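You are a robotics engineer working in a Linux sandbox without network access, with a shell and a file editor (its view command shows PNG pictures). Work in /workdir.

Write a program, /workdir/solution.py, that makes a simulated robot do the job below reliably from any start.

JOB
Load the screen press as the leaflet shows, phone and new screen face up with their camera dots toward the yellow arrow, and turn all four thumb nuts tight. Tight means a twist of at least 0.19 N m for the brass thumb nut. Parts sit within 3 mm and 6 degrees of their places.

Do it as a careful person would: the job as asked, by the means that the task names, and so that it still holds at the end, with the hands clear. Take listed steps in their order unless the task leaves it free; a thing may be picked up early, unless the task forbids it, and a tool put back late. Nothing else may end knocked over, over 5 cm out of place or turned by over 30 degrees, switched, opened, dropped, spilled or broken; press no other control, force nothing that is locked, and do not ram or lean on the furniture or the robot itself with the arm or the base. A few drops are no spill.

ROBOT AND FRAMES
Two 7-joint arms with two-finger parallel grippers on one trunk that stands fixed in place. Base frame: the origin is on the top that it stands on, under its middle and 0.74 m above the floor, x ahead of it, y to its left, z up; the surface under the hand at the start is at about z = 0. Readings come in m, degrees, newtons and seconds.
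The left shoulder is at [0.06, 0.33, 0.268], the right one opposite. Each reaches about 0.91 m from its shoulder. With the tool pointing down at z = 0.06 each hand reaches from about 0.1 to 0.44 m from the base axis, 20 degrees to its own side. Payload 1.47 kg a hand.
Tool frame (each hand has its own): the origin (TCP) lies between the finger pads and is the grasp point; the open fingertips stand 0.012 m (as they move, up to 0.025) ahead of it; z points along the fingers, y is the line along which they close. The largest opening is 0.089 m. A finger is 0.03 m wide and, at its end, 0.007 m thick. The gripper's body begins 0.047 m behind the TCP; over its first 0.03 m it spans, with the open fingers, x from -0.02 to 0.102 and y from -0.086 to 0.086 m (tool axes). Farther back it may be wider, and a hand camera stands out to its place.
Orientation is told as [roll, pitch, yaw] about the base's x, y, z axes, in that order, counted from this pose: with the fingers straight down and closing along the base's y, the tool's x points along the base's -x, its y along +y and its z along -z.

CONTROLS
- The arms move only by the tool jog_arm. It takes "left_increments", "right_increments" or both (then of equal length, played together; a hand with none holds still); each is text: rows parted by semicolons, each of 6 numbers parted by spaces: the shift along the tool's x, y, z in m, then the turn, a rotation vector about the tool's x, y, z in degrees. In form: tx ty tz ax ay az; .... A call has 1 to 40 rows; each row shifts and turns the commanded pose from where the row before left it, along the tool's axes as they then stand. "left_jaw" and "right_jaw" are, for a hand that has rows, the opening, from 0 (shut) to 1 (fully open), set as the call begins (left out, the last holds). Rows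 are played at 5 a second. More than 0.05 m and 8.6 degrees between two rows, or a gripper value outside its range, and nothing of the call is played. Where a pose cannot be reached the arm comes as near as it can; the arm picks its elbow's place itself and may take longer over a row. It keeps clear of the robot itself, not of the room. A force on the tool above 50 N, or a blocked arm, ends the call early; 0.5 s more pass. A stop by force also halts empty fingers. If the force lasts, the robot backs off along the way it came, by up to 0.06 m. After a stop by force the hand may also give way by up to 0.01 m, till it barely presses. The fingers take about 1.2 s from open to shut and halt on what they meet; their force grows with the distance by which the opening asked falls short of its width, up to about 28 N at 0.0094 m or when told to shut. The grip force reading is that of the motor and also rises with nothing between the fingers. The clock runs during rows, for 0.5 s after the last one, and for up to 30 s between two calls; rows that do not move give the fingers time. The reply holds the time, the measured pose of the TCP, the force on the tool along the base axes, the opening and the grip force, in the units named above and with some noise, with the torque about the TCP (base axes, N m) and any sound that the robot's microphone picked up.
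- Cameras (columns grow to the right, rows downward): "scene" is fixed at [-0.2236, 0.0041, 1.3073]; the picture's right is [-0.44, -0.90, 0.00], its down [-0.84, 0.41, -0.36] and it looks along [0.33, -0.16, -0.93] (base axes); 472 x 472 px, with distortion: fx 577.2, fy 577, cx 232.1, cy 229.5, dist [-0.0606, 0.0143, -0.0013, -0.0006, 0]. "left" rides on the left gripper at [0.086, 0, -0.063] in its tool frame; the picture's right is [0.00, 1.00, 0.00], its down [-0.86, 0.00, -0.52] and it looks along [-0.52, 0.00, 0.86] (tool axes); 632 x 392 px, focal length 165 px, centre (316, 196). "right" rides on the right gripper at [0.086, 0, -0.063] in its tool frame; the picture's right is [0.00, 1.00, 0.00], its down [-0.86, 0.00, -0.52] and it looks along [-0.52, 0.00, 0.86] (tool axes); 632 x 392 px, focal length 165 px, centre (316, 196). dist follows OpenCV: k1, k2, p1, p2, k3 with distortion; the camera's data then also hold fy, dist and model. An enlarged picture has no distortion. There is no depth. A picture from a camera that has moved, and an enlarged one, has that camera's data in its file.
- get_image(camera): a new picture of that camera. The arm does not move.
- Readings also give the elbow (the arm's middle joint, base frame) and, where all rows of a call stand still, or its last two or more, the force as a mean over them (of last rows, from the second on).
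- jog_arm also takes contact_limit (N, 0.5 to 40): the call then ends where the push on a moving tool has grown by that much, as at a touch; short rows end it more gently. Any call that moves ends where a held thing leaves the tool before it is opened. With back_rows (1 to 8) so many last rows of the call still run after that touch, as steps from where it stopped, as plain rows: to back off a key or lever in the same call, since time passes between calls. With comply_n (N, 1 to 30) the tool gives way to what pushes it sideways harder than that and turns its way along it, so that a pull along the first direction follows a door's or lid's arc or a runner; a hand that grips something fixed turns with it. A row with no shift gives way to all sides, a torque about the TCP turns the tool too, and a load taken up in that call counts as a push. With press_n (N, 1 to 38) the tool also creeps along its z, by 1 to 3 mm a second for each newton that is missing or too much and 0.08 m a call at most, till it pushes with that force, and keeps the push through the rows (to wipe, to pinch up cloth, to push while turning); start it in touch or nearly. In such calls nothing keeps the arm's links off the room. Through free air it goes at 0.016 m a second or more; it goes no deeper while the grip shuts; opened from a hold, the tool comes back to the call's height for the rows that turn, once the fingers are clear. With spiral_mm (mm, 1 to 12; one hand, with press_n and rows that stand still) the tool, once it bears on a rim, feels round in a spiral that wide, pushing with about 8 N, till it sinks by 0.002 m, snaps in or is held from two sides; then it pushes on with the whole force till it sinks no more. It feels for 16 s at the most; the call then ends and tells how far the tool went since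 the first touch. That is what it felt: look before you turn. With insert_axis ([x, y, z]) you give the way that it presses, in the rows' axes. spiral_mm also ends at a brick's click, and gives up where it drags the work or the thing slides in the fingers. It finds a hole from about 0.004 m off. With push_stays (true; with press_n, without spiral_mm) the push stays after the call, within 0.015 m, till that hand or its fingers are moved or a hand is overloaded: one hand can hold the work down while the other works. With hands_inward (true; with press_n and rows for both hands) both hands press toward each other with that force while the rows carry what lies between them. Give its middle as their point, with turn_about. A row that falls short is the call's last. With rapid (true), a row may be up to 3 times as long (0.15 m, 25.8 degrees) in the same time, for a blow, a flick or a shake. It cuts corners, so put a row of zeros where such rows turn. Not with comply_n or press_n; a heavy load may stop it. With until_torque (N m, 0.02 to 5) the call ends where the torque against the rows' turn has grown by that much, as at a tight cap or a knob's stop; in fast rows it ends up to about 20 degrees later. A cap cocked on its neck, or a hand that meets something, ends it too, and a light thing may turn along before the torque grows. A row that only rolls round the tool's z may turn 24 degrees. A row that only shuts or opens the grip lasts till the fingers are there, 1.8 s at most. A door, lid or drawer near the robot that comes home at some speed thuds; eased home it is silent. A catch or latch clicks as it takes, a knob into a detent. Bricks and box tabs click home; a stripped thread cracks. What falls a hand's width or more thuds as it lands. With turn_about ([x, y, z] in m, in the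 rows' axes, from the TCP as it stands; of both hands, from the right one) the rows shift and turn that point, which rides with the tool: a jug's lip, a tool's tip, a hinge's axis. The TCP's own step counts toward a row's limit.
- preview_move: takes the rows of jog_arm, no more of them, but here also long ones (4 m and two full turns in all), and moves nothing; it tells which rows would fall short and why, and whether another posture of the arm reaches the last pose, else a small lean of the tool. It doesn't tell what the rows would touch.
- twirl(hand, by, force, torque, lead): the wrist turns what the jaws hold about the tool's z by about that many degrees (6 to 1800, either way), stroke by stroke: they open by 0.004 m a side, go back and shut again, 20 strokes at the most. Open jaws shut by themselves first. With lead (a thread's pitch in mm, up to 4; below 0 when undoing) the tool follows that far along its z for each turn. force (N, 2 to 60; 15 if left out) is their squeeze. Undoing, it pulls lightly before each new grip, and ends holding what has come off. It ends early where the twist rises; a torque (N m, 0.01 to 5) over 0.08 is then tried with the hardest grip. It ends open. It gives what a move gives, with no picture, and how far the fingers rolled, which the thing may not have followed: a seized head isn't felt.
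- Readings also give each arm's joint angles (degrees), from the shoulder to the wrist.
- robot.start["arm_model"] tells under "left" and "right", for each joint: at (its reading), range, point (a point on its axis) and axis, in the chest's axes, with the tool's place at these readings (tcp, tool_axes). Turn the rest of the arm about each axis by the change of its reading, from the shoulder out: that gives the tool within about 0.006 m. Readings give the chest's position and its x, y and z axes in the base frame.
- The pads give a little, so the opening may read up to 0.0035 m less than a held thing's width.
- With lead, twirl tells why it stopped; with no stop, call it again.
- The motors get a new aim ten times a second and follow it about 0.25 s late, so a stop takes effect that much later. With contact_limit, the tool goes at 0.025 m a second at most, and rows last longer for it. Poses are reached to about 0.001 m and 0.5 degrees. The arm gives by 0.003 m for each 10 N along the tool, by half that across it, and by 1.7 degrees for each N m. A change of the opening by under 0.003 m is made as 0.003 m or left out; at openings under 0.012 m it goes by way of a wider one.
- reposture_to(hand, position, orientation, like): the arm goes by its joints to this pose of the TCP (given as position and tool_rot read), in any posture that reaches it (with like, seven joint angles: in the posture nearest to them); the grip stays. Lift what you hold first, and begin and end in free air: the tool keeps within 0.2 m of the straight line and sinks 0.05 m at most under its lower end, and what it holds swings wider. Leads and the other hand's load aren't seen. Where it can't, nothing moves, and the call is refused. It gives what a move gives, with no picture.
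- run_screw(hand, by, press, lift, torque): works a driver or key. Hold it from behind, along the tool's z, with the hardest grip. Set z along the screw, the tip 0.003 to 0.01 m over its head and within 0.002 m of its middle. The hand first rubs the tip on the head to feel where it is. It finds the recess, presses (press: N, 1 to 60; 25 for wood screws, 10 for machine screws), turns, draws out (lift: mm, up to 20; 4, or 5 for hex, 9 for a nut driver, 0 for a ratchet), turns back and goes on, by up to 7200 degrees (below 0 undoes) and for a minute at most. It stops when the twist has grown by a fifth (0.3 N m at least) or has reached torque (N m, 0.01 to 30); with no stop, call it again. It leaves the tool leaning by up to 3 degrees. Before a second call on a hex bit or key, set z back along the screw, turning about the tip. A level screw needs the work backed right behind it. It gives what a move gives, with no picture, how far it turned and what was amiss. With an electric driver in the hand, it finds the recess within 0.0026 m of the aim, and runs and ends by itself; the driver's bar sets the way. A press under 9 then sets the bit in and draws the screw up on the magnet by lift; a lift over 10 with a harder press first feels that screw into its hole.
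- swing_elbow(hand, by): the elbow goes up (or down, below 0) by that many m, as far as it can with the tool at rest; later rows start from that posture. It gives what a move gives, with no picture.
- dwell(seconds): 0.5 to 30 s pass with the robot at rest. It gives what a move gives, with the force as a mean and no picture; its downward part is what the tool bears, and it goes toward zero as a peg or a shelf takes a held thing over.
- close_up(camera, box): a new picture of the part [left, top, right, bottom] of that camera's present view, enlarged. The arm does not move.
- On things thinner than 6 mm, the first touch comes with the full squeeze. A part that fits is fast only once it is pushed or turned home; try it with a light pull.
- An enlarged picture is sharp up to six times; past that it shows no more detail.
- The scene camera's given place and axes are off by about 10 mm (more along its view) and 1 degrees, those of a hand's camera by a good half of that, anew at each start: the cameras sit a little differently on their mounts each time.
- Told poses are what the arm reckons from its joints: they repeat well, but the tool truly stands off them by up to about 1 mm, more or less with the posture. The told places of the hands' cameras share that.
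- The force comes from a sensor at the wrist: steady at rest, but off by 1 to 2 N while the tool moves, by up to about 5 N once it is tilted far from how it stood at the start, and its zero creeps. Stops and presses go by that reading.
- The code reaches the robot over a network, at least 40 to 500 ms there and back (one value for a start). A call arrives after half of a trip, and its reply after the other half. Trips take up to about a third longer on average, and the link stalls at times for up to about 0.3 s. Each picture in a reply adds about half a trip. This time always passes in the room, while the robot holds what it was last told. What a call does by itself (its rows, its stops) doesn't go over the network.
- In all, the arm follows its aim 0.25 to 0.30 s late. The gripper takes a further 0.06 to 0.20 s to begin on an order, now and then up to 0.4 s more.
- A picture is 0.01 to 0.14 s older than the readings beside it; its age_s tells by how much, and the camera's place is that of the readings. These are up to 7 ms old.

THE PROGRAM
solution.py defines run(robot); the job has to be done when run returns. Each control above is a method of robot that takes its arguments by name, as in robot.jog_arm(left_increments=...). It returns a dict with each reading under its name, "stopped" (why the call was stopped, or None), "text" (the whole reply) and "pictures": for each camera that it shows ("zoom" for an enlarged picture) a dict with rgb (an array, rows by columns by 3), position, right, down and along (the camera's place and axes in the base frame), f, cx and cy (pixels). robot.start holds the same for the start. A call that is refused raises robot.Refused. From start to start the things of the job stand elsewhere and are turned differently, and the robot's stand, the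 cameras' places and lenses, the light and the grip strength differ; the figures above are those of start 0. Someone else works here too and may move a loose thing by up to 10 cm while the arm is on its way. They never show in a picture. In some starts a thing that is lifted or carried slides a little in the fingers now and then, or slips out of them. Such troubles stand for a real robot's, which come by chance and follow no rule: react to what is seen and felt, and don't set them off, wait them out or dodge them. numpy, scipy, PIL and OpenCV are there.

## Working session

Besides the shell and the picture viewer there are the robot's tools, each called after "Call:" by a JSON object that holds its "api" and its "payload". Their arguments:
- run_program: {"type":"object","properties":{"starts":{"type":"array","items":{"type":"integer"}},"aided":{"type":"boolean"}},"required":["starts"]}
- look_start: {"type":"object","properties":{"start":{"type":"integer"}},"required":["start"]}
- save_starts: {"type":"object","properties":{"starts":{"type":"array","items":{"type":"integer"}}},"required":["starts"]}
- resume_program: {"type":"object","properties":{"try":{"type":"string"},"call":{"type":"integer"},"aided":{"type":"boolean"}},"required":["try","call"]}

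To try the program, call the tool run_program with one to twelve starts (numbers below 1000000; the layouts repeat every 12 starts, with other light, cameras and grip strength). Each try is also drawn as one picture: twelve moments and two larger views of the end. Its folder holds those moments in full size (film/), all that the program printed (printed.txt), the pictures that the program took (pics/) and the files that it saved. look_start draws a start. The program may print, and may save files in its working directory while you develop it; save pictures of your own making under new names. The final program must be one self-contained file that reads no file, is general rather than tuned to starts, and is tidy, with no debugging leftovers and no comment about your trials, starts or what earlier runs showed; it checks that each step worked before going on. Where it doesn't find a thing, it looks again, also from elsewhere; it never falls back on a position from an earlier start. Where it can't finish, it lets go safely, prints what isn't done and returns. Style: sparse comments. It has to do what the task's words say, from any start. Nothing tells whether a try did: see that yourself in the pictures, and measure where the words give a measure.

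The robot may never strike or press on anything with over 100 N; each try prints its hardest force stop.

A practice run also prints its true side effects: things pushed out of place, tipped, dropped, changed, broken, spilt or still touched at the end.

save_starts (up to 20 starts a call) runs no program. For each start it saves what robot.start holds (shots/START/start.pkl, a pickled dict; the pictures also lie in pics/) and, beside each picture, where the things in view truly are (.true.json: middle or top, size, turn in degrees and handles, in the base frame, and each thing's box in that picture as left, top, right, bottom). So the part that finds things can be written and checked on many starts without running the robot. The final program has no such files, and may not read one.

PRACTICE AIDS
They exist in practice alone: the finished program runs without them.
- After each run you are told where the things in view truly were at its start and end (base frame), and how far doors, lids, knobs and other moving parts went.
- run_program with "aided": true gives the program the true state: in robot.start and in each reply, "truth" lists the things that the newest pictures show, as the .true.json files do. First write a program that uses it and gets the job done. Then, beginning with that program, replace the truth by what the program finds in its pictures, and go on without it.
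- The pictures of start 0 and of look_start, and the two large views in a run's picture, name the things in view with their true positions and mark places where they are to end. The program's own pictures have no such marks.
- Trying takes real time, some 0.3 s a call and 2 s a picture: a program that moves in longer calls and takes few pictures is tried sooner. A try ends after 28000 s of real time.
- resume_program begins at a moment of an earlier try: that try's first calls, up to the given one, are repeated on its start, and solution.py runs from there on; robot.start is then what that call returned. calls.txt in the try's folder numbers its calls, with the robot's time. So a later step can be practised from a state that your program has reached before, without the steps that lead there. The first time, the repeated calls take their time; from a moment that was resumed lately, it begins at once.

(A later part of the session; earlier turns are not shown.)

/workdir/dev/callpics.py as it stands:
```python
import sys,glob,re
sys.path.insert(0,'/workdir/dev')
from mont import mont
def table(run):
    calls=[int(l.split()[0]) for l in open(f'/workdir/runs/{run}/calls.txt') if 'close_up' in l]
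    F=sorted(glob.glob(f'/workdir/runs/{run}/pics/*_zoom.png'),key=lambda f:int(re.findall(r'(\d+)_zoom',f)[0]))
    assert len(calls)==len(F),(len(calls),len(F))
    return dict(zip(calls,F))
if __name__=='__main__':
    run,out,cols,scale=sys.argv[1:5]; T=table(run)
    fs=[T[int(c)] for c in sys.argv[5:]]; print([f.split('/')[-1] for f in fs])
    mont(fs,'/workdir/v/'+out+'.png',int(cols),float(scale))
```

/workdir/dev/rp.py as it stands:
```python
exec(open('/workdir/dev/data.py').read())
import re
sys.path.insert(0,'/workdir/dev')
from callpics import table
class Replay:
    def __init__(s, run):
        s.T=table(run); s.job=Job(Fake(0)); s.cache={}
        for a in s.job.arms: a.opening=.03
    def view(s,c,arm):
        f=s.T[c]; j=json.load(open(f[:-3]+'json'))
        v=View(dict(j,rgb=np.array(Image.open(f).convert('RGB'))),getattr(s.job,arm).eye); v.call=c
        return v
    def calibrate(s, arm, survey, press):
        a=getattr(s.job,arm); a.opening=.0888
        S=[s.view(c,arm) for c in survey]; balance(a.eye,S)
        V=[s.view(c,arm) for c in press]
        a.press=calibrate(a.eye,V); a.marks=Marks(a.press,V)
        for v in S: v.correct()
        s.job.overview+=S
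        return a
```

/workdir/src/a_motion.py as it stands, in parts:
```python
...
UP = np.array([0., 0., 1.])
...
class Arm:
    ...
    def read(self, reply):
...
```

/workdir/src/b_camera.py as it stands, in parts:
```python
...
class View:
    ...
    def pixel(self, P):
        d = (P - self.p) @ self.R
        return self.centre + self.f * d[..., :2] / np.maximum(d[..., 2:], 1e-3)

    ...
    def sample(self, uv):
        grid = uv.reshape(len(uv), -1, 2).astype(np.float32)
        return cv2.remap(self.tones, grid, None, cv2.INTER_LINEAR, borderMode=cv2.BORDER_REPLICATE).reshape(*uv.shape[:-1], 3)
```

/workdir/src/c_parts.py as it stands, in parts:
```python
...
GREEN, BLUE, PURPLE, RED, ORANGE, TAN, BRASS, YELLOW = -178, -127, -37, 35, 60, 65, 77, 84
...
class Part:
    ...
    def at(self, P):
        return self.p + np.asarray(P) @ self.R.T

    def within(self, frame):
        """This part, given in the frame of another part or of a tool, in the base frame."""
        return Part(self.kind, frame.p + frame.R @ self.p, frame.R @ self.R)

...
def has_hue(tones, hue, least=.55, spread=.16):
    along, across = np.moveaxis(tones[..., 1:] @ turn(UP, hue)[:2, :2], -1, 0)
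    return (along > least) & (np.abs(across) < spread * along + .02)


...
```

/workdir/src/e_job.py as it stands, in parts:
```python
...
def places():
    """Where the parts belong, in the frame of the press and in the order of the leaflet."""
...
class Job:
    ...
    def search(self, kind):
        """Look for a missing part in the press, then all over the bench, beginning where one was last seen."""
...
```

```bash
cd /workdir; cat src/c_parts.py src/b_camera.py
```

```text
# ---------------------------------------------------------------- shapes and their outlines

def circle(radius, z=0., count=24):
    return np.array([radius * level(360 * k / count) + z * UP for k in range(count)])


def solid(*profile):
    return np.concatenate([circle(radius, z) for radius, z in profile])


def slab(length, width, corner, *heights):
    rim = [corner * level(a) + np.sign(level(quarter + 45)) * [length / 2 - corner, width / 2 - corner, 0]
           for quarter in range(0, 360, 90) for a in range(quarter, quarter + 91, 30)]
    return np.concatenate([rim + z * UP for z in heights])


class Kind:
    """A sort of part. Its hull is round its middle, with z up; `hue` is its angle in the plane of the tones."""

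    def __init__(self, name, count, hull, hue=None, rest=0., label=None):
        self.name, self.count, self.hull, self.hue, self.rest, self.label = name, count, hull, hue, rest, label
        self.length, self.width, self.height = np.ptp(hull, axis=0)
        self.round, self.rests = self.length < 1.1 * self.width, (rest,) if rest else (0, TRAY)
        self.tint = None if hue is None else np.r_[0, level(hue)[:2]]
        ends = hull[hull[:, 1] > self.width / 2 - 1e-6]
        line = np.linspace(ends.min(0), ends.max(0), 25)
        self.flanks = np.array([line * UP if self.round else line * [1, s, 0] + self.height / 2 * UP for s in (1, -1)])


def sheet(name, height, hue=None, label=None):
    return Kind(name, 1, slab(.124, .058, .008, -height / 2, height / 2), hue, RISER, label)


GREEN, BLUE, PURPLE, RED, ORANGE, TAN, BRASS, YELLOW = -178, -127, -37, 35, 60, 65, 77, 84
LIGHT, GLARE = np.array([1., 0, 0]), 5.35
TRAY, RISER, BED = .005, .013, .016
CAMERA_DOT = circle(.0046) + [.0517, 0, 0]
PEG = Kind('red peg', 4, solid((.003, -.0155), (.004, -.0145), (.004, .0105), (.0022, .0155)), RED)
SLEEVE = Kind('white sleeve', 4, solid((.007, -.0125), (.007, .0125)))
NUT = Kind('thumb nut', 4, solid((.006, -.0065), (.0132, -.0025), (.0132, .0065)), BRASS)
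TOKEN = Kind('job token', 1, solid((.013, -.0025), (.013, .0025)), ORANGE, RISER)
BAR = Kind('cross bar', 2, slab(.118, .018, .003, -.004, .004), GREEN, RISER)
MAT = sheet('bed mat', .003, BLUE)
PHONE = sheet('phone', .008, label=(-.049, 0, ORANGE))
SCREEN = sheet('new screen', .002, label=(.054, -.019, RED))
PAD = sheet('cushion pad', .004, YELLOW)
PLATE = sheet('pressure plate', .008)
BACKS = {PHONE: sheet('back of the phone', PHONE.height, PURPLE), SCREEN: sheet('back of the screen', SCREEN.height, TAN)}
BACKS[SCREEN].tint = None
BAR_ON_FACE = Kind('cross bar on its face', 2, BAR.hull, GREEN)
BAR_ON_EDGE = Kind('cross bar on its edge', 2, slab(BAR.length, BAR.height, .001, -BAR.width / 2, BAR.width / 2), GREEN)
RING = Kind('ring', 4, circle(.0062), RED)
RIB = Kind('rib', 2, slab(.04, .008, .001, TRAY - RISER, 0))
BOARD = Kind('tray', 1, slab(.124, .054, .004, -TRAY, 0))
SHEETS, GREY_SHEETS = (MAT, PHONE, SCREEN, PAD, PLATE), (PHONE, SCREEN, PLATE)
KINDS = *SHEETS, BAR, PEG, SLEEVE, NUT, TOKEN


class Part:
    """A part at a pose."""

    def __init__(self, kind, p, R=np.eye(3)):
        self.kind, self.p, self.R = kind, np.array(p, float), R
        self.match, self.tries, self.face_down = 0., 0, False

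    def at(self, P):
        return self.p + np.asarray(P) @ self.R.T

    def within(self, frame):
        """This part, given in the frame of another part or of a tool, in the base frame."""
        return Part(self.kind, frame.p + frame.R @ self.p, frame.R @ self.R)

    def seen_from(self, frame):
        return Part(self.kind, (self.p - frame.p) @ frame.R, frame.R.T @ self.R)

    @property
    def upright(self):
        return self.R[2, 2] > .7

    @property
    def tilted(self):
        return self.R[2, 2] < .9992

    @property
    def toppled(self):
        return self.kind.round and not self.upright

    @property
    def astray(self):
        """Whether it lies otherwise than parts are laid out."""
        return self.tilted or self.face_down or min(abs(self.foot - rest) for rest in self.kind.rests) > .0022

    @property
    def foot(self):
        return self.at(self.kind.hull)[:, 2].min()

    @property
    def top(self):
        return self.at(self.kind.hull)[:, 2].max()

    def edges(self):
        """Convex sets of points whose outline shows, each with the tones that fall across it (None for any)."""
        kind, top = self.kind, math.copysign(self.kind.height / 2, self.R[2, 2])
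        if kind is SLEEVE and abs(self.R[2, 2]) > .5:
            return [(kind.hull, None), (circle(.007, top), None), (circle(.0035, top), None)]
        if kind is NUT and abs(self.R[2, 2]) > .7:
            return [(kind.hull, kind.tint), (circle(.003, top), -LIGHT)]
        rim = kind.hull[kind.hull[:, 2] > 0] if kind in (PHONE, PLATE, BAR) else kind.hull
        return [(rim, kind.tint)] + [(CAMERA_DOT + kind.height / 2 * UP, LIGHT)] * bool(kind.label)

    def distance(self, P):
        kind = self.kind
        d = (P - self.p) @ self.R - (kind.hull[:, 2].max() - kind.height / 2) * UP
        if kind.round:
            return post_distance(np.abs(d), np.zeros(2), kind.width / 2, kind.height / 2)
        return box_distance(d, 0, np.array([kind.length, kind.width, kind.height]) / 2)

    def share_of(self, other):
        """How much of another part's place on the bench this one takes."""
        P = other.at(np.r_[other.kind.hull * .7, np.zeros((1, 3))])
        return (self.distance(P * [1, 1, 0] + self.p * UP) < 1e-6).mean()

    def covers(self, other):
        return self.share_of(other) + other.share_of(self) > 0


def is_near(part, target):
    """Whether a part sits well within the bounds of its place."""
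    turned = min(angle_of(part.R @ turn(UP, a) @ target.R.T) for a in (0, 180 * (not part.kind.label)))
    return np.linalg.norm(part.p - target.p) < .0025 and (part.upright if part.kind.round else turned < 3.5)


def outline(view, P, count):
    """Points spread along the outline of a convex body, and its outward directions in the picture."""
    order = cv2.convexHull(view.pixel(P).astype(np.float32), returnPoints=False)[:, 0]
    P = P[np.r_[order, order[0]]]
    sides = np.diff(view.pixel(P), axis=0) + 1e-9
    run = np.r_[0, np.cumsum(np.linalg.norm(sides, axis=1))]
    at = (np.arange(count) + .5) / count * run[-1]
    points = np.stack([np.interp(at, run, column) for column in P.T], 1)
    outward = unit(sides[np.searchsorted(run, at) - 1][:, ::-1] * [1, -1])
    seen = view.sees(points)
    return points[seen], outward[seen]


def seek_edges(view, points, swell, outward, tint, reach):
    """How far along each direction the clearest edge lies, in pixels, and the height of its step."""
    grain = np.median(view.grain(points))
    blur, reach = max(1., .0002 / grain), max(2., reach / grain)
    t = np.arange(-int(2 * reach + 6 * blur), int(2 * reach + 6 * blur) + 1) / 2
    tones = view.sample(view.pixel(points)[:, None] + (t[:, None] + swell) * outward[:, None])
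    steps = -gaussian_filter1d(tones, 2 * blur, axis=1, order=1) * 7 * blur
    steps = np.linalg.norm(steps, axis=2) if tint is None else steps @ tint
    peaks = np.zeros_like(steps)
    peaks[:, 1:-1] = (steps[:, 1:-1] > steps[:, :-2]) & (steps[:, 1:-1] >= steps[:, 2:])
    merit = peaks * np.clip(steps, 0, .8) * np.clip(1.3 - (t / reach) ** 2, 0, None)
    k, row = merit[:, 1:-1].argmax(1) + 1, np.arange(len(points))
    a, b, c = steps[row, k - 1], steps[row, k], steps[row, k + 1]
    return t[k] + np.clip((a - c) / np.minimum(a - 2 * b + c, -1e-9), -1, 1) / 4, b * (merit[row, k] > 0)


STANDING = (.01, .01, .003, 0, 0, .2)


def fit(part, views, reach=.004, freedom=STANDING, axes=np.eye(3)):
    """The part moved onto its edges. `freedom` tells how far it may shift along and turn about `axes`."""
    loops = list(itertools.product(views, part.edges()))
    scales = np.r_[freedom, np.full(len(loops), .25)]
    x, fitted = np.zeros(len(scales)), Part(part.kind, part.p, part.R)
    for share in (1, .7, .4, .25, .25):
        rows = []
        for k, (view, (points, tint)) in enumerate(loops):
            points, outward = outline(view, fitted.at(points), 48)
            if len(points) < 6:
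                continue
            swell = x[6 + k] * scales[6 + k]
            miss, step = seek_edges(view, points, swell, outward, tint, reach * share)
            ways = [np.broadcast_to(a, points.shape) for a in axes.T] + [np.cross(a, points - fitted.p) for a in axes.T]
            slopes = ((view.pixel(points + 1e-5 * np.array(ways)) - view.pixel(points)) * outward).sum(2).T * 1e5
            slack = np.maximum(.8, .0003 / view.grain(points))
            rows.append(np.c_[miss / slack, step, np.c_[slopes, np.eye(len(loops))[[k] * len(points)]] / slack[:, None]])
        if not rows:
            return fitted
        rows = np.concatenate(rows)
        miss, step, J, change = rows[:, 0], rows[:, 1], rows[:, 2:] * scales, np.zeros(len(x))
        for width in (8, 4, 2, 1.5, 1.5):
            weight = np.clip(step / .3, 0, 1) / (1 + ((miss - J @ change) / width) ** 2) ** 2
            change = np.linalg.solve(J.T * weight @ J + np.eye(len(x)), J.T * weight @ miss - x)
        x += change
        fitted.p = part.p + axes @ (x * scales)[:3]
        fitted.R = Rotation.from_rotvec(axes @ (x * scales)[3:6]).as_matrix() @ part.R
    support = np.clip(step / .2 - .25, 0, 1) * np.exp(-((miss - J @ change) / 1.5) ** 2)
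    fitted.match = support.sum() / max(len(support), .75 * 48 * len(loops))
    return fitted


def has_hue(tones, hue, least=.55, spread=.16):
    along, across = np.moveaxis(tones[..., 1:] @ turn(UP, hue)[:2, :2], -1, 0)
    return (along > least) & (np.abs(across) < spread * along + .02)


def blobs(view, hue, z, least=.55):
    """Middle, length, width and heading of the patches of a hue, taken to lie at the height z."""
    mask = has_hue(view.tones, hue, least).astype(np.uint8)
    for contour in cv2.findContours(mask, cv2.RETR_EXTERNAL, cv2.CHAIN_APPROX_NONE)[0]:
        if len(contour) > 7:
            P = view.point(contour[:, 0].astype(float), z)
            middle, sides, angle = cv2.minAreaRect(P[:, :2].astype(np.float32) * 1000)
            yield np.r_[np.array(middle) / 1000, z], max(sides) / 1000, min(sides) / 1000, angle + 90 * (sides[1] > sides[0])


# ---------------------------------------------------------------- the press

HOLES = np.array([[-.0665, -.018, 0], [-.026, -.0335, 0], [.026, .0335, 0], [.0665, .018, 0]])
STUDS = np.array([[-.045, -.049, 0], [.045, -.049, 0], [-.045, .049, 0], [.045, .049, 0]])
STUD_TOP = .0625
PIN = np.array([-.08, .042, 0])
ARROW = np.array([.079, -.01, 0])
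PRESS = Kind('press', 1, slab(.19, .13, .008, -BED, 0))
STUD = Kind('stud', 4, solid((.003, BED - STUD_TOP), (.003, STUD_TOP - BED)))


def find_press(view):
    """The press, told by its four red rings and its yellow arrow, with the rings found; or None."""
    rings = np.array([p for p, length, _, _ in blobs(view, RED, BED, .22) if .008 < length < .022])
    best = None
    for a, b in itertools.permutations(rings, 2):
        scale = np.linalg.norm(a - b) / np.linalg.norm(HOLES[0] - HOLES[3])
        if abs(scale - 1) < .25:
            press = Part(PRESS, (a + b) / 2, turn(UP, heading(a - b) - heading(HOLES[0])))
            misses = np.linalg.norm(press.at(scale * HOLES)[:, None] - rings, axis=2)
            arrow = has_hue(view.sample(view.pixel(press.at(scale * ARROW + circle(.003, count=8)))), YELLOW - 3, .3)
            press.match = np.exp(-(misses.min(1) / .005) ** 2).mean()
            if arrow.mean() > .5 and press.match > (.7 if best is None else best[0].match):
                best = press, rings[misses.argmin(1)]
    return best


def find_ring(view, p):
    return fit(Part(RING, p), [view], .0012, (.003, .003, 0, 0, 0, 0))


def calibrate(eye, views):
    """Correct the camera from views of the press; returns the press as this arm's joints tell its place."""
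    found = [(view, *press) for view, press in zip(views, map(find_press, views)) if press]
    if len(found) < 3:
        raise Trouble('the %s camera does not make out the press' % eye.arm.name)
    sightings = [(view, hole, view.pixel(ring)) for view, _, rings in found for hole, ring in zip(HOLES, rings)]
    guess = found[0][1]

    def placed(x):
        eye.offset = x[:6]
        for view in views:
            view.correct()
        return Part(PRESS, guess.p + [x[6], x[7], 0], Rotation.from_rotvec(x[8:]).as_matrix() @ guess.R)

    def misses(x):
        press = placed(x)
        return np.concatenate([(view.pixel(press.at(hole)) - uv) / .4 for view, hole, uv in sightings]
                              + [x[:3] / .015, x[3:6] / .02, x[8:10] / .003])

    x = least_squares(misses, np.r_[eye.offset, np.zeros(5)], x_scale=.001, loss='soft_l1').x
    rings = [(view, hole, find_ring(view, placed(x).at(hole))) for view in views for hole in HOLES]
    sightings = [(view, hole, view.pixel(ring.p)) for view, hole, ring in rings if ring.match > .6]
    if len(sightings) < 12:
        raise Trouble('the views of the press disagree')
    x = least_squares(misses, x, x_scale=.001, loss='soft_l1').x
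    press = placed(x)
    log('calibrated', eye.arm.name, len(sightings), (x[:3] * 1e3).round(1), np.degrees(x[3:6]).round(2), press.p, round(heading(press.R[:, 0]), 2), np.degrees(x[8:10]).round(2), 'rms', (misses(x)[:-8].std() * .4).round(2))  #DEV
    calibrate.res = [(hole, view.point(uv, press.at(hole)[2]) - press.at(hole)) for view, hole, uv in sightings]  #DEV
    return Part(PRESS, press.p, turn(UP, heading(press.R[:, 0])))


class Marks:
    """The lettering and the arrow on the press, by which it can be found when its holes are covered."""
    BOXES = np.array([[[-.092, -.058], [-.077, .02]], [[.069, -.028], [.094, .008]]])
    CELL = .0004

    def __init__(self, press, views):
        self.patches = []
        for box in self.BOXES:
            seen = np.array([self.flat(view, press, box, 0, 1) for view in views])
            seen -= seen.mean((1, 2), keepdims=True)
            self.patches.append(np.median(seen / (seen.std((1, 2), keepdims=True) + .01), 0))

    def flat(self, view, press, box, reach, step):
        x, y = (low + self.CELL * step * np.arange(-reach, (high - low) / self.CELL / step + reach - .001) for low, high in box.T)
        P = press.at(np.dstack([*np.meshgrid(x, y, indexing='ij'), np.zeros((len(x), len(y)))]))
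        return cv2.GaussianBlur(view.sample(view.pixel(P))[..., 0], (0, 0), 1.2 / step ** .5)

    def scores(self, view, press, mark, reach, step=1):
        """How well a mark fits, for shifts of the press by up to `reach` cells each way."""
        light = self.flat(view, press, self.BOXES[mark], reach, step)
        light += np.random.default_rng(0).normal(0, .02, light.shape)
        return cv2.matchTemplate(light, self.patches[mark][::step, ::step].copy(), cv2.TM_CCOEFF_NORMED)

    def middle(self, press, mark):
        return press.at(np.r_[self.BOXES[mark].mean(0), 0])

    def confirm(self, view, press, mark):
        scores = self.scores(view, press, mark, 12)
        log('   mark', mark, (np.array(np.unravel_index(scores.argmax(), scores.shape)) - 12) * .4, scores.max().round(2))  #DEV
        return scores[8:-8, 8:-8].max() > max(.58, scores.max() - .01)

    def locate(self, views, press):
        """The press, sought round a guess; its match is that of the less clear mark."""
        for reach, step, angles in (110, 3, np.arange(-90, 90, 2)), (8, 1, np.arange(-2.4, 2.5, .2)):
            found = []
            for angle in angles:
                turned = Part(PRESS, press.p, press.R @ turn(UP, angle))
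                both = np.array([np.max([self.scores(view, turned, mark, reach, step) for view in views], 0) for mark in (0, 1)])
                k = np.unravel_index(both.sum(0).argmax(), both.shape[1:])
                turned.p, turned.match = turned.at(np.r_[np.array(k) - reach, 0] * step * self.CELL), both[:, k[0], k[1]].min()
                found.append((both[:, k[0], k[1]].sum(), turned))
            press = max(found, key=lambda pair: pair[0])[1]
        return press


# ---------------------------------------------------------------- cameras

def picture_axes(picture):
    return Rotation.from_matrix(np.array([picture['right'], picture['down'], picture['along']], float).T).as_matrix()


class Eye:
    """A hand's camera, with the correction (shift and turn) of its told place and of its colours."""

    def __init__(self, arm):
        picture = arm.robot.start['pictures'][arm.name]
        self.arm = arm
        self.size = np.array(picture['rgb'].shape[1::-1])
        self.f, self.centre = picture['f'], np.array([picture['cx'], picture['cy']])
        self.place = (picture['position'] - arm.p) @ arm.R
        self.axes = arm.R.T @ picture_axes(picture)
        self.offset = np.zeros(6)
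        self.gains = np.ones(3, np.float32)

    def look(self, at=None, zoom=1.6):
        """An enlarged picture round a point, or of what lies under the camera."""
        arm, half = self.arm, self.size / zoom / 2
        middle = self.centre * [1, 0]
        if at is not None:
            d = ((at - arm.p) @ arm.R - self.place) @ self.axes - self.offset[:3]
            middle = self.centre + self.f * d[:2] / max(d[2], .01)
        middle = np.clip(middle, half, self.size - half)
        reply = arm.robot.close_up(camera=arm.name, box=np.r_[middle - half, middle + half].round(2).tolist())
        self.truth = reply.get('truth')  #DEV
        return View(reply['pictures']['zoom'], self)


def balance(eye, views):
    """Set the camera's colours so that the bench is grey."""
    rgb = np.concatenate([view.rgb[::4, ::4].reshape(-1, 3) for view in views]) + 1.
    rgb = rgb[(rgb.min(1) > 35) & (rgb.max(1) < 230)]
    eye.gains = np.median(rgb.mean(1, keepdims=True) / rgb, 0).astype(np.float32)
    for view in views:
        view.__dict__.pop('tones', None)


class View:
    """A picture and the camera that took it."""

    def __init__(self, picture, eye):
        self.eye = eye
        self.rgb = picture['rgb']
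        self.f, self.centre = picture['f'], np.array([picture['cx'], picture['cy']]) - .5
        self.told = np.array(picture['position'], float), picture_axes(picture)
        R = self.told[1] @ eye.axes.T
        self.tool, self.opening = Pose(self.told[0] - R @ eye.place, R), eye.arm.opening
        self.correct()
        keep(self)  #DEV

    def correct(self):
        (p, R), offset = self.told, self.eye.offset
        self.p, self.R = p + R @ offset[:3], R @ Rotation.from_rotvec(offset[3:]).as_matrix()
        return self

    def tones(self):
        """Lightness, red against green and yellow against blue, as logarithms, which shadows change little."""
        logs = np.log(cv2.GaussianBlur(self.rgb * self.eye.gains, (0, 0), .7) + 8)
        return logs @ np.array([[1 / 3, 1, .5], [1 / 3, -1, .5], [1 / 3, 0, -1]], np.float32)

    def pixel(self, P):
        d = (P - self.p) @ self.R
        return self.centre + self.f * d[..., :2] / np.maximum(d[..., 2:], 1e-3)

    def point(self, uv, z):
        """Where the ray through a pixel meets the height z."""
        ray = np.concatenate([uv - self.centre, np.full_like(uv[..., :1], self.f)], -1) @ self.R.T
        return self.p + ray * (z - self.p[2]) / np.minimum(ray[..., 2:], -1e-3)

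    def grain(self, P):
        """The size of a pixel at a point."""
        return (P - self.p) @ self.R[:, 2] / self.f

    def sees(self, P):
        """Whether points are in the picture and not behind the gripper."""
        uv = self.pixel(P)
        seen = ((uv > 2) & (uv < np.array(self.rgb.shape[1::-1]) - 3)).all(-1)
        (p, R), opening = self.tool, self.opening
        camera, d = (self.p - p) @ R, (P - self.p) @ R
        for x in (.016, 0, -.016):
            share = (x - camera[0]) / np.minimum(d[..., 0], -1e-6)
            y, z = np.abs(camera[1] + share * d[..., 1]) - opening / 2, camera[2] + share * d[..., 2] - tip_depth(opening)
            seen &= ~((share < 1) & (z < .001) & ((y > .0005) & (y < .009 - .5 * z) | (z < -.055)))
        return seen

    def sample(self, uv):
        grid = uv.reshape(len(uv), -1, 2).astype(np.float32)
        return cv2.remap(self.tones, grid, None, cv2.INTER_LINEAR, borderMode=cv2.BORDER_REPLICATE).reshape(*uv.shape[:-1], 3)
```

```bash
cd /workdir; cat > dev/t80.py <<'EOF'
exec(open('/workdir/dev/rp.py').read())
r=Replay('050_start325'); C=sorted(r.T)
L=r.calibrate('left',C[:3],C[3:11]); R=r.calibrate('right',C[11:15],C[15:23])
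P=list(places())
def show(a,cs,arm):
  for p in P[:4]:
    peg=p.within(a.press); out=[]
    for c in cs:
        v=r.view(c,arm)
        tip = peg.at(np.outer(np.linspace(.009, .0135, 4), UP))
        mid = peg.at(np.outer(np.linspace(-.0055, -.0035, 3), UP))
        steep=np.linalg.norm((v.p - peg.p)[:2])/(v.p - peg.p)[2]
        out.append('%.2f t%d m%d'%(steep,has_hue(v.sample(v.pixel(tip)), RED, .3, .35).sum(),has_hue(v.sample(v.pixel(mid)), RED, .3, .35).sum()))
    print(out)
L.opening=.02
show(L,(594,597,600,603),'left')
print('empty')
L.opening=.0888;R.opening=.0888
show(L,C[3:11],'left'); show(R,C[15:23],'right')
EOF
time python dev/t80.py
```

```text
['0.44 t4 m3', '0.81 t4 m3', '1.22 t0 m0', '1.02 t4 m0']
['0.70 t4 m3', '0.63 t4 m3', '0.99 t4 m2', '1.04 t0 m0']
['0.99 t4 m0', '1.04 t0 m0', '0.70 t3 m0', '0.63 t4 m3']
['1.22 t0 m0', '1.02 t1 m0', '0.44 t4 m3', '0.80 t0 m3']
empty
['0.64 t0 m1', '0.30 t4 m0', '0.27 t4 m0', '0.30 t4 m0', '0.75 t0 m3', '1.18 t0 m3', '0.60 t0 m3', '0.81 t0 m1']
['0.73 t0 m1', '0.57 t0 m0', '0.10 t0 m0', '0.13 t0 m0', '0.54 t0 m0', '0.97 t0 m2', '0.54 t0 m0', '0.71 t0 m0']
['0.57 t0 m0', '0.95 t0 m0', '0.51 t0 m0', '0.67 t0 m0', '0.70 t0 m0', '0.56 t0 m1', '0.14 t1 m0', '0.18 t4 m0']
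['0.77 t0 m1', '1.17 t0 m1', '0.58 t0 m0', '0.78 t0 m0', '0.60 t0 m0', '0.31 t3 m0', '0.31 t4 m0', '0.35 t3 m0']
['0.80 t0 m3', '0.63 t0 m1', '0.34 t3 m0', '0.30 t4 m0', '0.37 t2 m0', '0.79 t0 m3', '1.20 t0 m3', '0.63 t0 m3']
['0.71 t0 m2', '0.74 t0 m1', '0.59 t0 m0', '0.16 t4 m0', '0.20 t4 m0', '0.58 t0 m3', '0.99 t0 m3', '0.56 t0 m3']
['0.21 t4 m0', '0.59 t0 m0', '0.98 t0 m1', '0.56 t0 m1', '0.70 t0 m0', '0.73 t0 m3', '0.60 t0 m0', '0.16 t4 m0']
['0.38 t3 m0', '0.80 t0 m1', '1.19 t0 m2', '0.63 t0 m1', '0.79 t0 m0', '0.62 t0 m1', '0.35 t3 m0', '0.31 t4 m0']
real	0m2.550s
user	0m2.442s
sys	0m0.202s
```

```bash
cd /workdir; grep -nE "GUIDE_TOPS|SLIDE|THREAD|TWISTS|PATIENCE" src/a_motion.py; sed -n '/^class Arm/,$p' src/a_motion.py | sed -n 1,120p; grep -hE "lower|spiral|check cross" runs/048_start31[2-9]/log.txt | grep -B3 "check cross" | grep -v "^--" | head -70
```

```text
class Arm:
    def __init__(self, robot, name, room):
        self.robot, self.name, self.room = robot, name, room
        self.other = None
        self.load = np.empty((0, 3))
        self.parked = forward(name, self.home_posture(PLAIN if name == 'left' else FOLDED))[2][0]
        self.read(robot.start)
        self.jaw = self.opening

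    def read(self, reply):
        name = self.name
        self.reply = reply
        self.p = np.array(reply[name + '_position'], float)
        self.R = Rotation.from_euler('xyz', reply[name + '_tool_rot'], degrees=True).as_matrix() * [-1, 1, -1]
        self.q = np.array(reply[name + '_joint angles'], float)
        self.opening = reply[name + '_opening']
        self.force = np.array(reply.get(name + '_mean force', reply[name + '_force']), float)
        self.torque = np.array(reply[name + '_wrist_torque'], float)
        return reply

    @property
    def pose(self):
        return Pose(self.p, self.R)

    def distance(self, P):
        """Distance of points from the room, the trunk and the other arm, which waits at its home."""
        balls = self.other.parked
        other = (np.linalg.norm(P[..., None, :] - balls[:, :3], axis=-1) - balls[:, 3]).min(-1) - .04
        return np.min([self.room.distance(P) - np.clip(P[..., 2] / 7, .001, .008), trunk_distance(P), other], 0)

    def hand_points(self, p, R, opening):
        points = np.r_[body_points(opening), finger_points(opening)[::5], self.load]
        return p[:, None] + points @ R.transpose(0, 2, 1)

    def clearance(self, q, opening):
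        """Least distance from anything, for each row of joint angles."""
        p, R, balls = forward(self.name, q)
        P, links = self.hand_points(p, R, opening), balls[:, 4:]
        heights = links[..., 2] + np.eye(links.shape[1])[-1] * .025 - CLUTTER
        fixed = (np.minimum(self.distance(links[..., :3]), heights) - links[..., 3]).min(1)
        end = np.concatenate([np.dstack([P, np.zeros(P.shape[:2])]), balls[:, 9:]], 1)
        own = np.linalg.norm(end[:, :, None, :3] - balls[:, None, :4, :3], axis=-1) - end[..., 3:] - balls[:, None, :4, 3]
        fore = np.linalg.norm(P[:, :, None] - balls[:, None, 6:9, :3], axis=-1) - balls[:, None, 6:9, 3]
        return np.min([self.distance(P).min(1), fixed, own.min((1, 2)) + .004, fore.min((1, 2)) + .004], 0)

    def posture(self, poses, wrists, opening=None):
        """A posture for the first pose from which the others can be reached as well; or None."""
        for swivel in wrists:
            found = []
            for p, R in poses:
                found += inverse(self.name, p, R, swivel)
            if len(found) == len(poses) and np.ptp(found, axis=0)[6] < 90:
                if self.clearance(np.array(found), opening or self.opening).min() > 0:
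                    return found[0]

    @staticmethod
    def wrists_of(q):
        return FOLDED if abs(q[4]) > 90 else PLAIN

    def polar(self, pose):
        """A pose as bearing and distance from the shoulder, height, the camera's heading and the tool's tilt."""
        d, tilt = pose.p - SHOULDER[self.name], Rotation.align_vectors(pose.R[:, 2], -UP)[0]
        return np.r_[heading(d), np.hypot(*d[:2]), pose.p[2], heading(tilt.inv().apply(pose.R[:, 0])),
                     tilt.as_rotvec(degrees=True)[:2]]

    def last_joint(self, state):
        """About where the last joint would stand at a polar pose."""
        d = state - self.polar(self.pose)
        return self.q[6] - SENSE[self.name] * (d[3] - d[0])

    def path(self, stops, pace=1.):
        """Places and axes of the rows that lead evenly through some polar poses."""
        states = []
        for a, b in zip(stops, stops[1:]):
            d = b - a
            length = np.linalg.norm([math.radians(d[0]) * max(a[1], b[1]), d[1], d[2]])
            states += list(np.linspace(a, b, int(max(length / .035, np.linalg.norm(d[3:]) / 7.8) / pace) + 2)[1:])
        places = [SHOULDER[self.name] * [1, 1, 0] + s[1] * level(s[0]) + s[2] * UP for s in states]
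        return np.array(places), np.array([turn([s[4], s[5], 0], 1) @ tool_axes(s[3]) for s in states])

    def gaps(self, stops):
        """The clearance of the hand along a path."""
        return self.distance(self.hand_points(*self.path([stops[0]] + stops), self.opening)).min(1)

    def ways_out(self, state):
        """Lists of polar poses that lead from one into the open."""
        x, y, z = self.path([state, state])[0][0]
        wide = self.polar(Pose(np.array([np.clip(x, .26, .31), y, max(z, HOVER)]), tool_axes(0)))
        outward = state + [0, max(0, .2 - state[1]), 0, 0, 0, 0]
        return [[]] + [first + [wide + [0, 0, 0, state[3] + along, 0, 0]]
                       for first in ([], [outward]) for along in {0, round(wide[0] - state[0])}]

    def routes(self, goal, last_joint):
        """The clear routes to a pose, the shorter ones first."""
        start, end = self.polar(self.pose), self.polar(goal)
        end[3] += 360 * round(SENSE[self.name] * (self.last_joint(end) - last_joint) / 360)
        routes = [[start, *a, *b[::-1], end] for a in self.ways_out(start) for b in self.ways_out(end)]
        for stops in sorted(routes, key=lambda stops: len(self.path(stops, 2)[0]) + len(stops)):
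            if all(abs(self.last_joint(stop)) < 178 for stop in stops[1:-1]):
                places, axes = self.path([start] + stops)
                gaps, behind = self.gaps(stops), self.room.distance(places - HAND_LENGTH * axes[:, :, 2])
                if gaps.min() > min(.008, gaps[[0, -1]].min() - .001) and behind.min() > min(.13, behind[[0, -1]].min() - .03):
                    yield stops

    def can_follow(self, places, axes):
        """Whether the robot itself finds all these poses in reach."""
        text = self.robot.preview_move(**{self.name + '_increments': row_text(self.rows(places, axes))})['text']
        if 'fall short' in text: log('preview', self.name, self.q.round(), len(places), places[-1].round(3), round(heading(axes[-1][:, 0])), text[:REFUSAL].replace('\n', ' '))  #DEV
        return 'fall short' not in text

    def try_routes(self, goal, last_joint, then=()):
        for stops in itertools.islice(self.routes(goal, last_joint), 3):
            places, axes = self.path(stops, 3)
            if self.can_follow([*places, *then], [*axes] + [goal.R] * len(then)):
                stopped = self.follow(*self.path(stops, 1 if not len(self.load) else .8))['stopped']
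                if stopped and "robot's body" not in stopped:
                    raise Trouble(stopped)
                if np.linalg.norm(self.p - goal.p) > .005: log('fell short', self.name, self.q, goal.p, self.p)  #DEV
                return not stopped and np.linalg.norm(self.p - goal.p) < .01
        return False
   lower True [ 0.5 -0.3  0.5] [0.  0.1 0.5]
   spiral [-0.4  0.9  0.1] [-0.9  0.4  7.2] it sank and bears again, or is
   lower True [ 0.2 -0.  -1.1] [0.1 0.1 1.6]
  check cross bar [-0.1 -0.9 -0.3] 0.4 0.69 True
   lower True [ 0.2  0.3 -0.8] [ 0.1 -0.2  0.6]
  check cross bar [-0.3 -0.1 -0.1] 0.4 0.75 True
   spiral [-2.   0.1 -1. ] [-1.4  1.6  7.9] 
   lower True [ 0.  -0.1 21.4] [-0.5  0.  -0.3]
   spiral [-1.3  0.4 -0.6] [-1.4 -0.5  5. ]  it sank and bears again, or i
  check cross bar [-0.4 -1.3  0. ] 1.4 0.64 True
   lower True [-0.1  0.6 20.5] [-0.3  0.2  0.7]
   spiral [-1.1  2.7 -1. ] [-0.8  0.2  4.2]  it sank and bears again, or i
  check cross bar [-0.5 -0.8 -0.2] 1.1 0.67 True
   lower True [-0.1 -0.4 30.6] [-0.   0.2 -0.2]
   spiral [-0.8  0.7 -2. ] [-0.7  0.8  6.4] 
   lower True [-0.   0.5 -1. ] [ 0.1 -0.5  1.2]
  check cross bar [-0.4 -1.5 -0.1] 0.4 0.72 True
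   lower True [-0.   0.3 -0.7] [-0.3 -0.2  1.9]
  check cross bar [ 0.4 -1.4 -0.2] 0.6 0.73 True
   lower True [-0.6  0.2 -0.6] [-0.1  0.1  0.3]
   lower True [ 0.2 -0.5  0.1] [-0.1  0.3  0.4]
   lower True [ 0.1  0.2 -1. ] [0.4 0.2 1.4]
  check cross bar [-0.1 -1.5 -0.3] 0.6 0.67 True
   lower True [ 0.4 -0.   4.8] [ 0.6 -0.2 -0.2]
  check cross bar [ 0.2 -1.3 -0.2] 0.4 0.71 True
   lower True [ 0.3 -0.4 31.8] [-0.1  0.3 -0.1]
   spiral [ 0.1  2.5 -2.7] [0.4 0.3 6.9] 
   lower True [ 0.  -0.5 -1.3] [-0.2 -0.3  1.8]
  check cross bar [ 0.  -0.3 -0.2] 0.5 0.6 True
   lower True [ 0.5  0.3 -1.4] [0.  0.1 1.4]
  check cross bar [-0.2 -1.4 -0.2] 0.7 0.65 True
   lower True [-0.4 -0.1  0.1] [-0.2 -0.1 -0.2]
   lower True [ 0.  -0.6 -0.4] [-0.4 -0.2  0.2]
   lower True [-0. -0. -1.] [0.2 0.  1.4]
  check cross bar [ 0.2 -1.4 -0.2] 0.3 0.74 True
   lower True [-0.1  0.6 -1. ] [-0.2 -0.   1.1]
  check cross bar [-0.2 -1.1 -0.2] 0.5 0.75 True
   lower True [ 0.7 -0.5 47.3] [-0.  -0.3 -0.1]
   spiral [ 0.7  0.8 -0.5] [0.2 0.8 7. ] 
   lower True [-0.3  0.4 -1. ] [ 1.4 -0.7  1. ]
  check cross bar [-0.3 -1.5 -0.2] 0.2 0.75 True
   lower True [-0.   0.1 -1.3] [-0.1 -0.4  1.4]
  check cross bar [-0.3 -0.1 -0.1] 0.1 0.77 True
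   lower True [-0.2 -0.   8.4] [-0.7  0.1  0. ]
   spiral [-0.6  1.  -0.4] [-1.6  1.1  7. ] it sank and bears again, or is
   lower True [-0.4 -0.2  5.2] [ 0.3  0.1 -0.2]
  check cross bar [-0.8 -1.3 -0.2] 0.2 0.69 True
   lower True [ 0.2 -0.4 -1. ] [0.2 0.1 1.4]
  check cross bar [-0.4 -0.2 -0.2] 0.3 0.72 True
```

```bash
cd /workdir; grep -n "spiral" runs/050_start333/calls.txt | cut -c1-260; n=$(grep -n "spiral" runs/050_start333/calls.txt | tail -5 | head -1 | cut -d: -f1); echo; grep -n -B6 -A2 "spiral" runs/050_start333/calls.txt | cut -c1-220 | tail -60; sed -n '/    def jog/,$p' src/a_motion.py; grep -nE "^(GUIDE_TOPS|SLIDE|THREAD|TWISTS|PATIENCE)|GUIDE_TOPS =|SLIDE[ ,].*=" src/*.py
```

```text
    def jog(self, rows, **options):
        return self.read(self.robot.jog_arm(**{self.name + '_increments': row_text(rows)}, **options))

    def rows(self, places, axes):
        poses = [self.pose, *zip(places, axes)]
        return [np.r_[(b - a) @ A, Rotation.from_matrix(A.T @ B).as_rotvec(degrees=True)]
                for (a, A), (b, B) in zip(poses, poses[1:])]

    def follow(self, places, axes, rest=1, **options):
        """Jog through a row of poses."""
        rows = self.rows(places, axes) + [np.zeros(6)] * rest
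        for first in range(0, len(rows), 40):
            if self.jog(rows[first:first + 40], **options)['stopped']:
                break
        return self.reply

    def roll(self, degrees):
        """Turn the tool about its own axis."""
        count = int(abs(degrees) / 16) + 1
        if self.jog([[0, 0, 0, 0, 0, degrees / count]] * count + [np.zeros(6)])['stopped']:
            raise Trouble(self.reply['stopped'])

    def move(self, p, R=None, step=.03, **options):
        """Go in a straight line; returns why the move was stopped, if it was."""
        spin = np.zeros(3) if R is None else Rotation.from_matrix(self.R.T @ R).as_rotvec(degrees=True)
        n = int(max(np.linalg.norm(p - self.p) / step, np.linalg.norm(spin) / 7)) + 1
        shares = np.arange(1, n + 1) / n
        return self.follow([self.p + t * (p - self.p) for t in shares], [self.R @ turn(spin, t) for t in shares],
                           **options)['stopped']

    def go(self, p, R=None, **options):
        stopped = self.move(p, R, **options)
        if stopped or np.linalg.norm(self.p - p) > .005:
            raise Trouble(stopped or 'the %s arm fell short' % self.name)

    def settle(self, p, R, within=.0002):
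        for _ in range(4):
            if np.linalg.norm(self.p - p) < within and angle_of(self.R.T @ R) < .25:
                break
            self.go(p, R, rest=2)

    def rest(self):
        self.jog([np.zeros(6)] * 3)

    def grip(self, opening):
        self.jaw = float(np.clip(opening, 0, OPEN))
        rows = 3 + int(abs(self.opening - self.jaw) / .014)
        self.jog([np.zeros(6)] * rows, **{self.name + '_jaw': self.jaw / OPEN})
src/e_job.py:290:GUIDE_TOPS = {PEG: BED, TOKEN: BED + .012, SLEEVE: STUD_TOP, BAR: STUD_TOP, NUT: STUD_TOP}
src/e_job.py:291:TWISTS = .27, .27, .27, .27, .25, .24, .23, .22
src/e_job.py:292:THREAD, SLIDE = .006, .007
```

```bash
cd /workdir; head -5 runs/050_start333/calls.txt; grep -c . runs/050_start333/calls.txt; ls runs/050_start333; awk '{print}' runs/050_start333/calls.txt | python3 -c "
import sys,re
L=sys.stdin.read().split('\n'); prev=None
for l in L:
    m=re.findall(r'[\d.]+',l)
    if len(m)>=2:
        t=float(m[-1]) if 't' in l else None
print(L[600:604])
"
```

```text
1 0.4 s preview_move
2 2.5 s jog_arm
3 2.7 s preview_move
4 8.5 s jog_arm
5 8.8 s close_up
1052
calls.txt
film
film.png
pics
printed.txt
solution.py
['601 865.7 s jog_arm', '602 867.2 s jog_arm', '603 868.6 s jog_arm', '604 870.0 s jog_arm']
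```

```bash
cd /workdir; grep -h "check pressure plate" runs/04[0-9]_*/log.txt runs/03[0-9]_*/log.txt 2>/dev/null | python3 -c "
import sys,re,numpy as np
v=[]
for l in sys.stdin:
    m=re.search(r'\[(.*?)\] (\S+) (\S+) (\S+)',l); d=np.array(m.group(1).split(),float)
    if float(m.group(3))>.3: v.append(round(float(np.linalg.norm(d)),1))
print(sorted(v))"; grep -n "PRESS\|post_distance" src/a_motion.py | head; sed -n '/^def post_distance/,/^$/p' src/a_motion.py
```

```text
[0.1, 0.2, 0.3, 0.3, 0.3, 0.3, 0.4, 0.4, 0.4, 0.4, 0.4, 0.4, 0.4, 0.5, 0.5, 0.5, 0.5, 0.5, 0.5, 0.5, 0.5, 0.6, 0.6, 0.6, 0.6, 0.6, 0.6, 0.6, 0.6, 0.6, 0.7, 0.7, 0.7, 0.7, 0.7, 0.7, 0.7, 0.7, 0.8, 0.8, 0.8, 0.8, 0.8, 0.8, 0.8, 0.9, 0.9, 0.9, 0.9, 0.9, 0.9, 0.9, 0.9, 0.9, 0.9, 0.9, 0.9, 0.9, 0.9, 1.0, 1.0, 1.0, 1.0, 1.0, 1.0, 1.0, 1.0, 1.1, 1.1, 1.1, 1.1, 1.1, 1.1, 1.1, 1.1, 1.1, 1.1, 1.1, 1.2, 1.2, 1.2, 1.2, 1.2, 1.2, 1.2, 1.2, 1.2, 1.3, 1.3, 1.3, 1.3, 1.3, 1.3, 1.3, 1.3, 1.4, 1.4, 1.4, 1.5, 1.5, 1.5, 1.5, 1.5, 1.6, 1.6, 1.6, 1.6, 1.6, 1.6, 1.7, 1.7, 1.7, 1.7, 1.8, 1.8, 1.8, 1.8, 1.9, 1.9, 1.9, 2.1, 2.2, 2.3, 2.5, 2.5, 2.6, 2.7, 2.8, 3.0, 3.1, 3.6, 4.3]
156:def post_distance(P, xy, radius, top):
164:    gaps = [np.hypot(x + .015 + .25 * np.maximum(z - .125, 0), y) - .024, post_distance(P, np.zeros(2), .052, .05),
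165:            post_distance(P, np.zeros(2), .042, .09), box_distance(P, [-.019, 0, .106], [.091, .027, .022])]
167:        guard = np.minimum(post_distance(P, base, .08, .1), post_distance(P, base, .069, .13))
168:        gaps += [post_distance(P, base, .065, .014), post_distance(P, base, .048, .33), np.maximum(guard, .033 - z),
def post_distance(P, xy, radius, top):
    d = np.stack([np.linalg.norm(P[..., :2] - xy[:2], axis=-1) - radius, P[..., 2] - top], -1)
    return np.linalg.norm(np.maximum(d, 0), axis=-1) + np.minimum(d.max(-1), 0)
```

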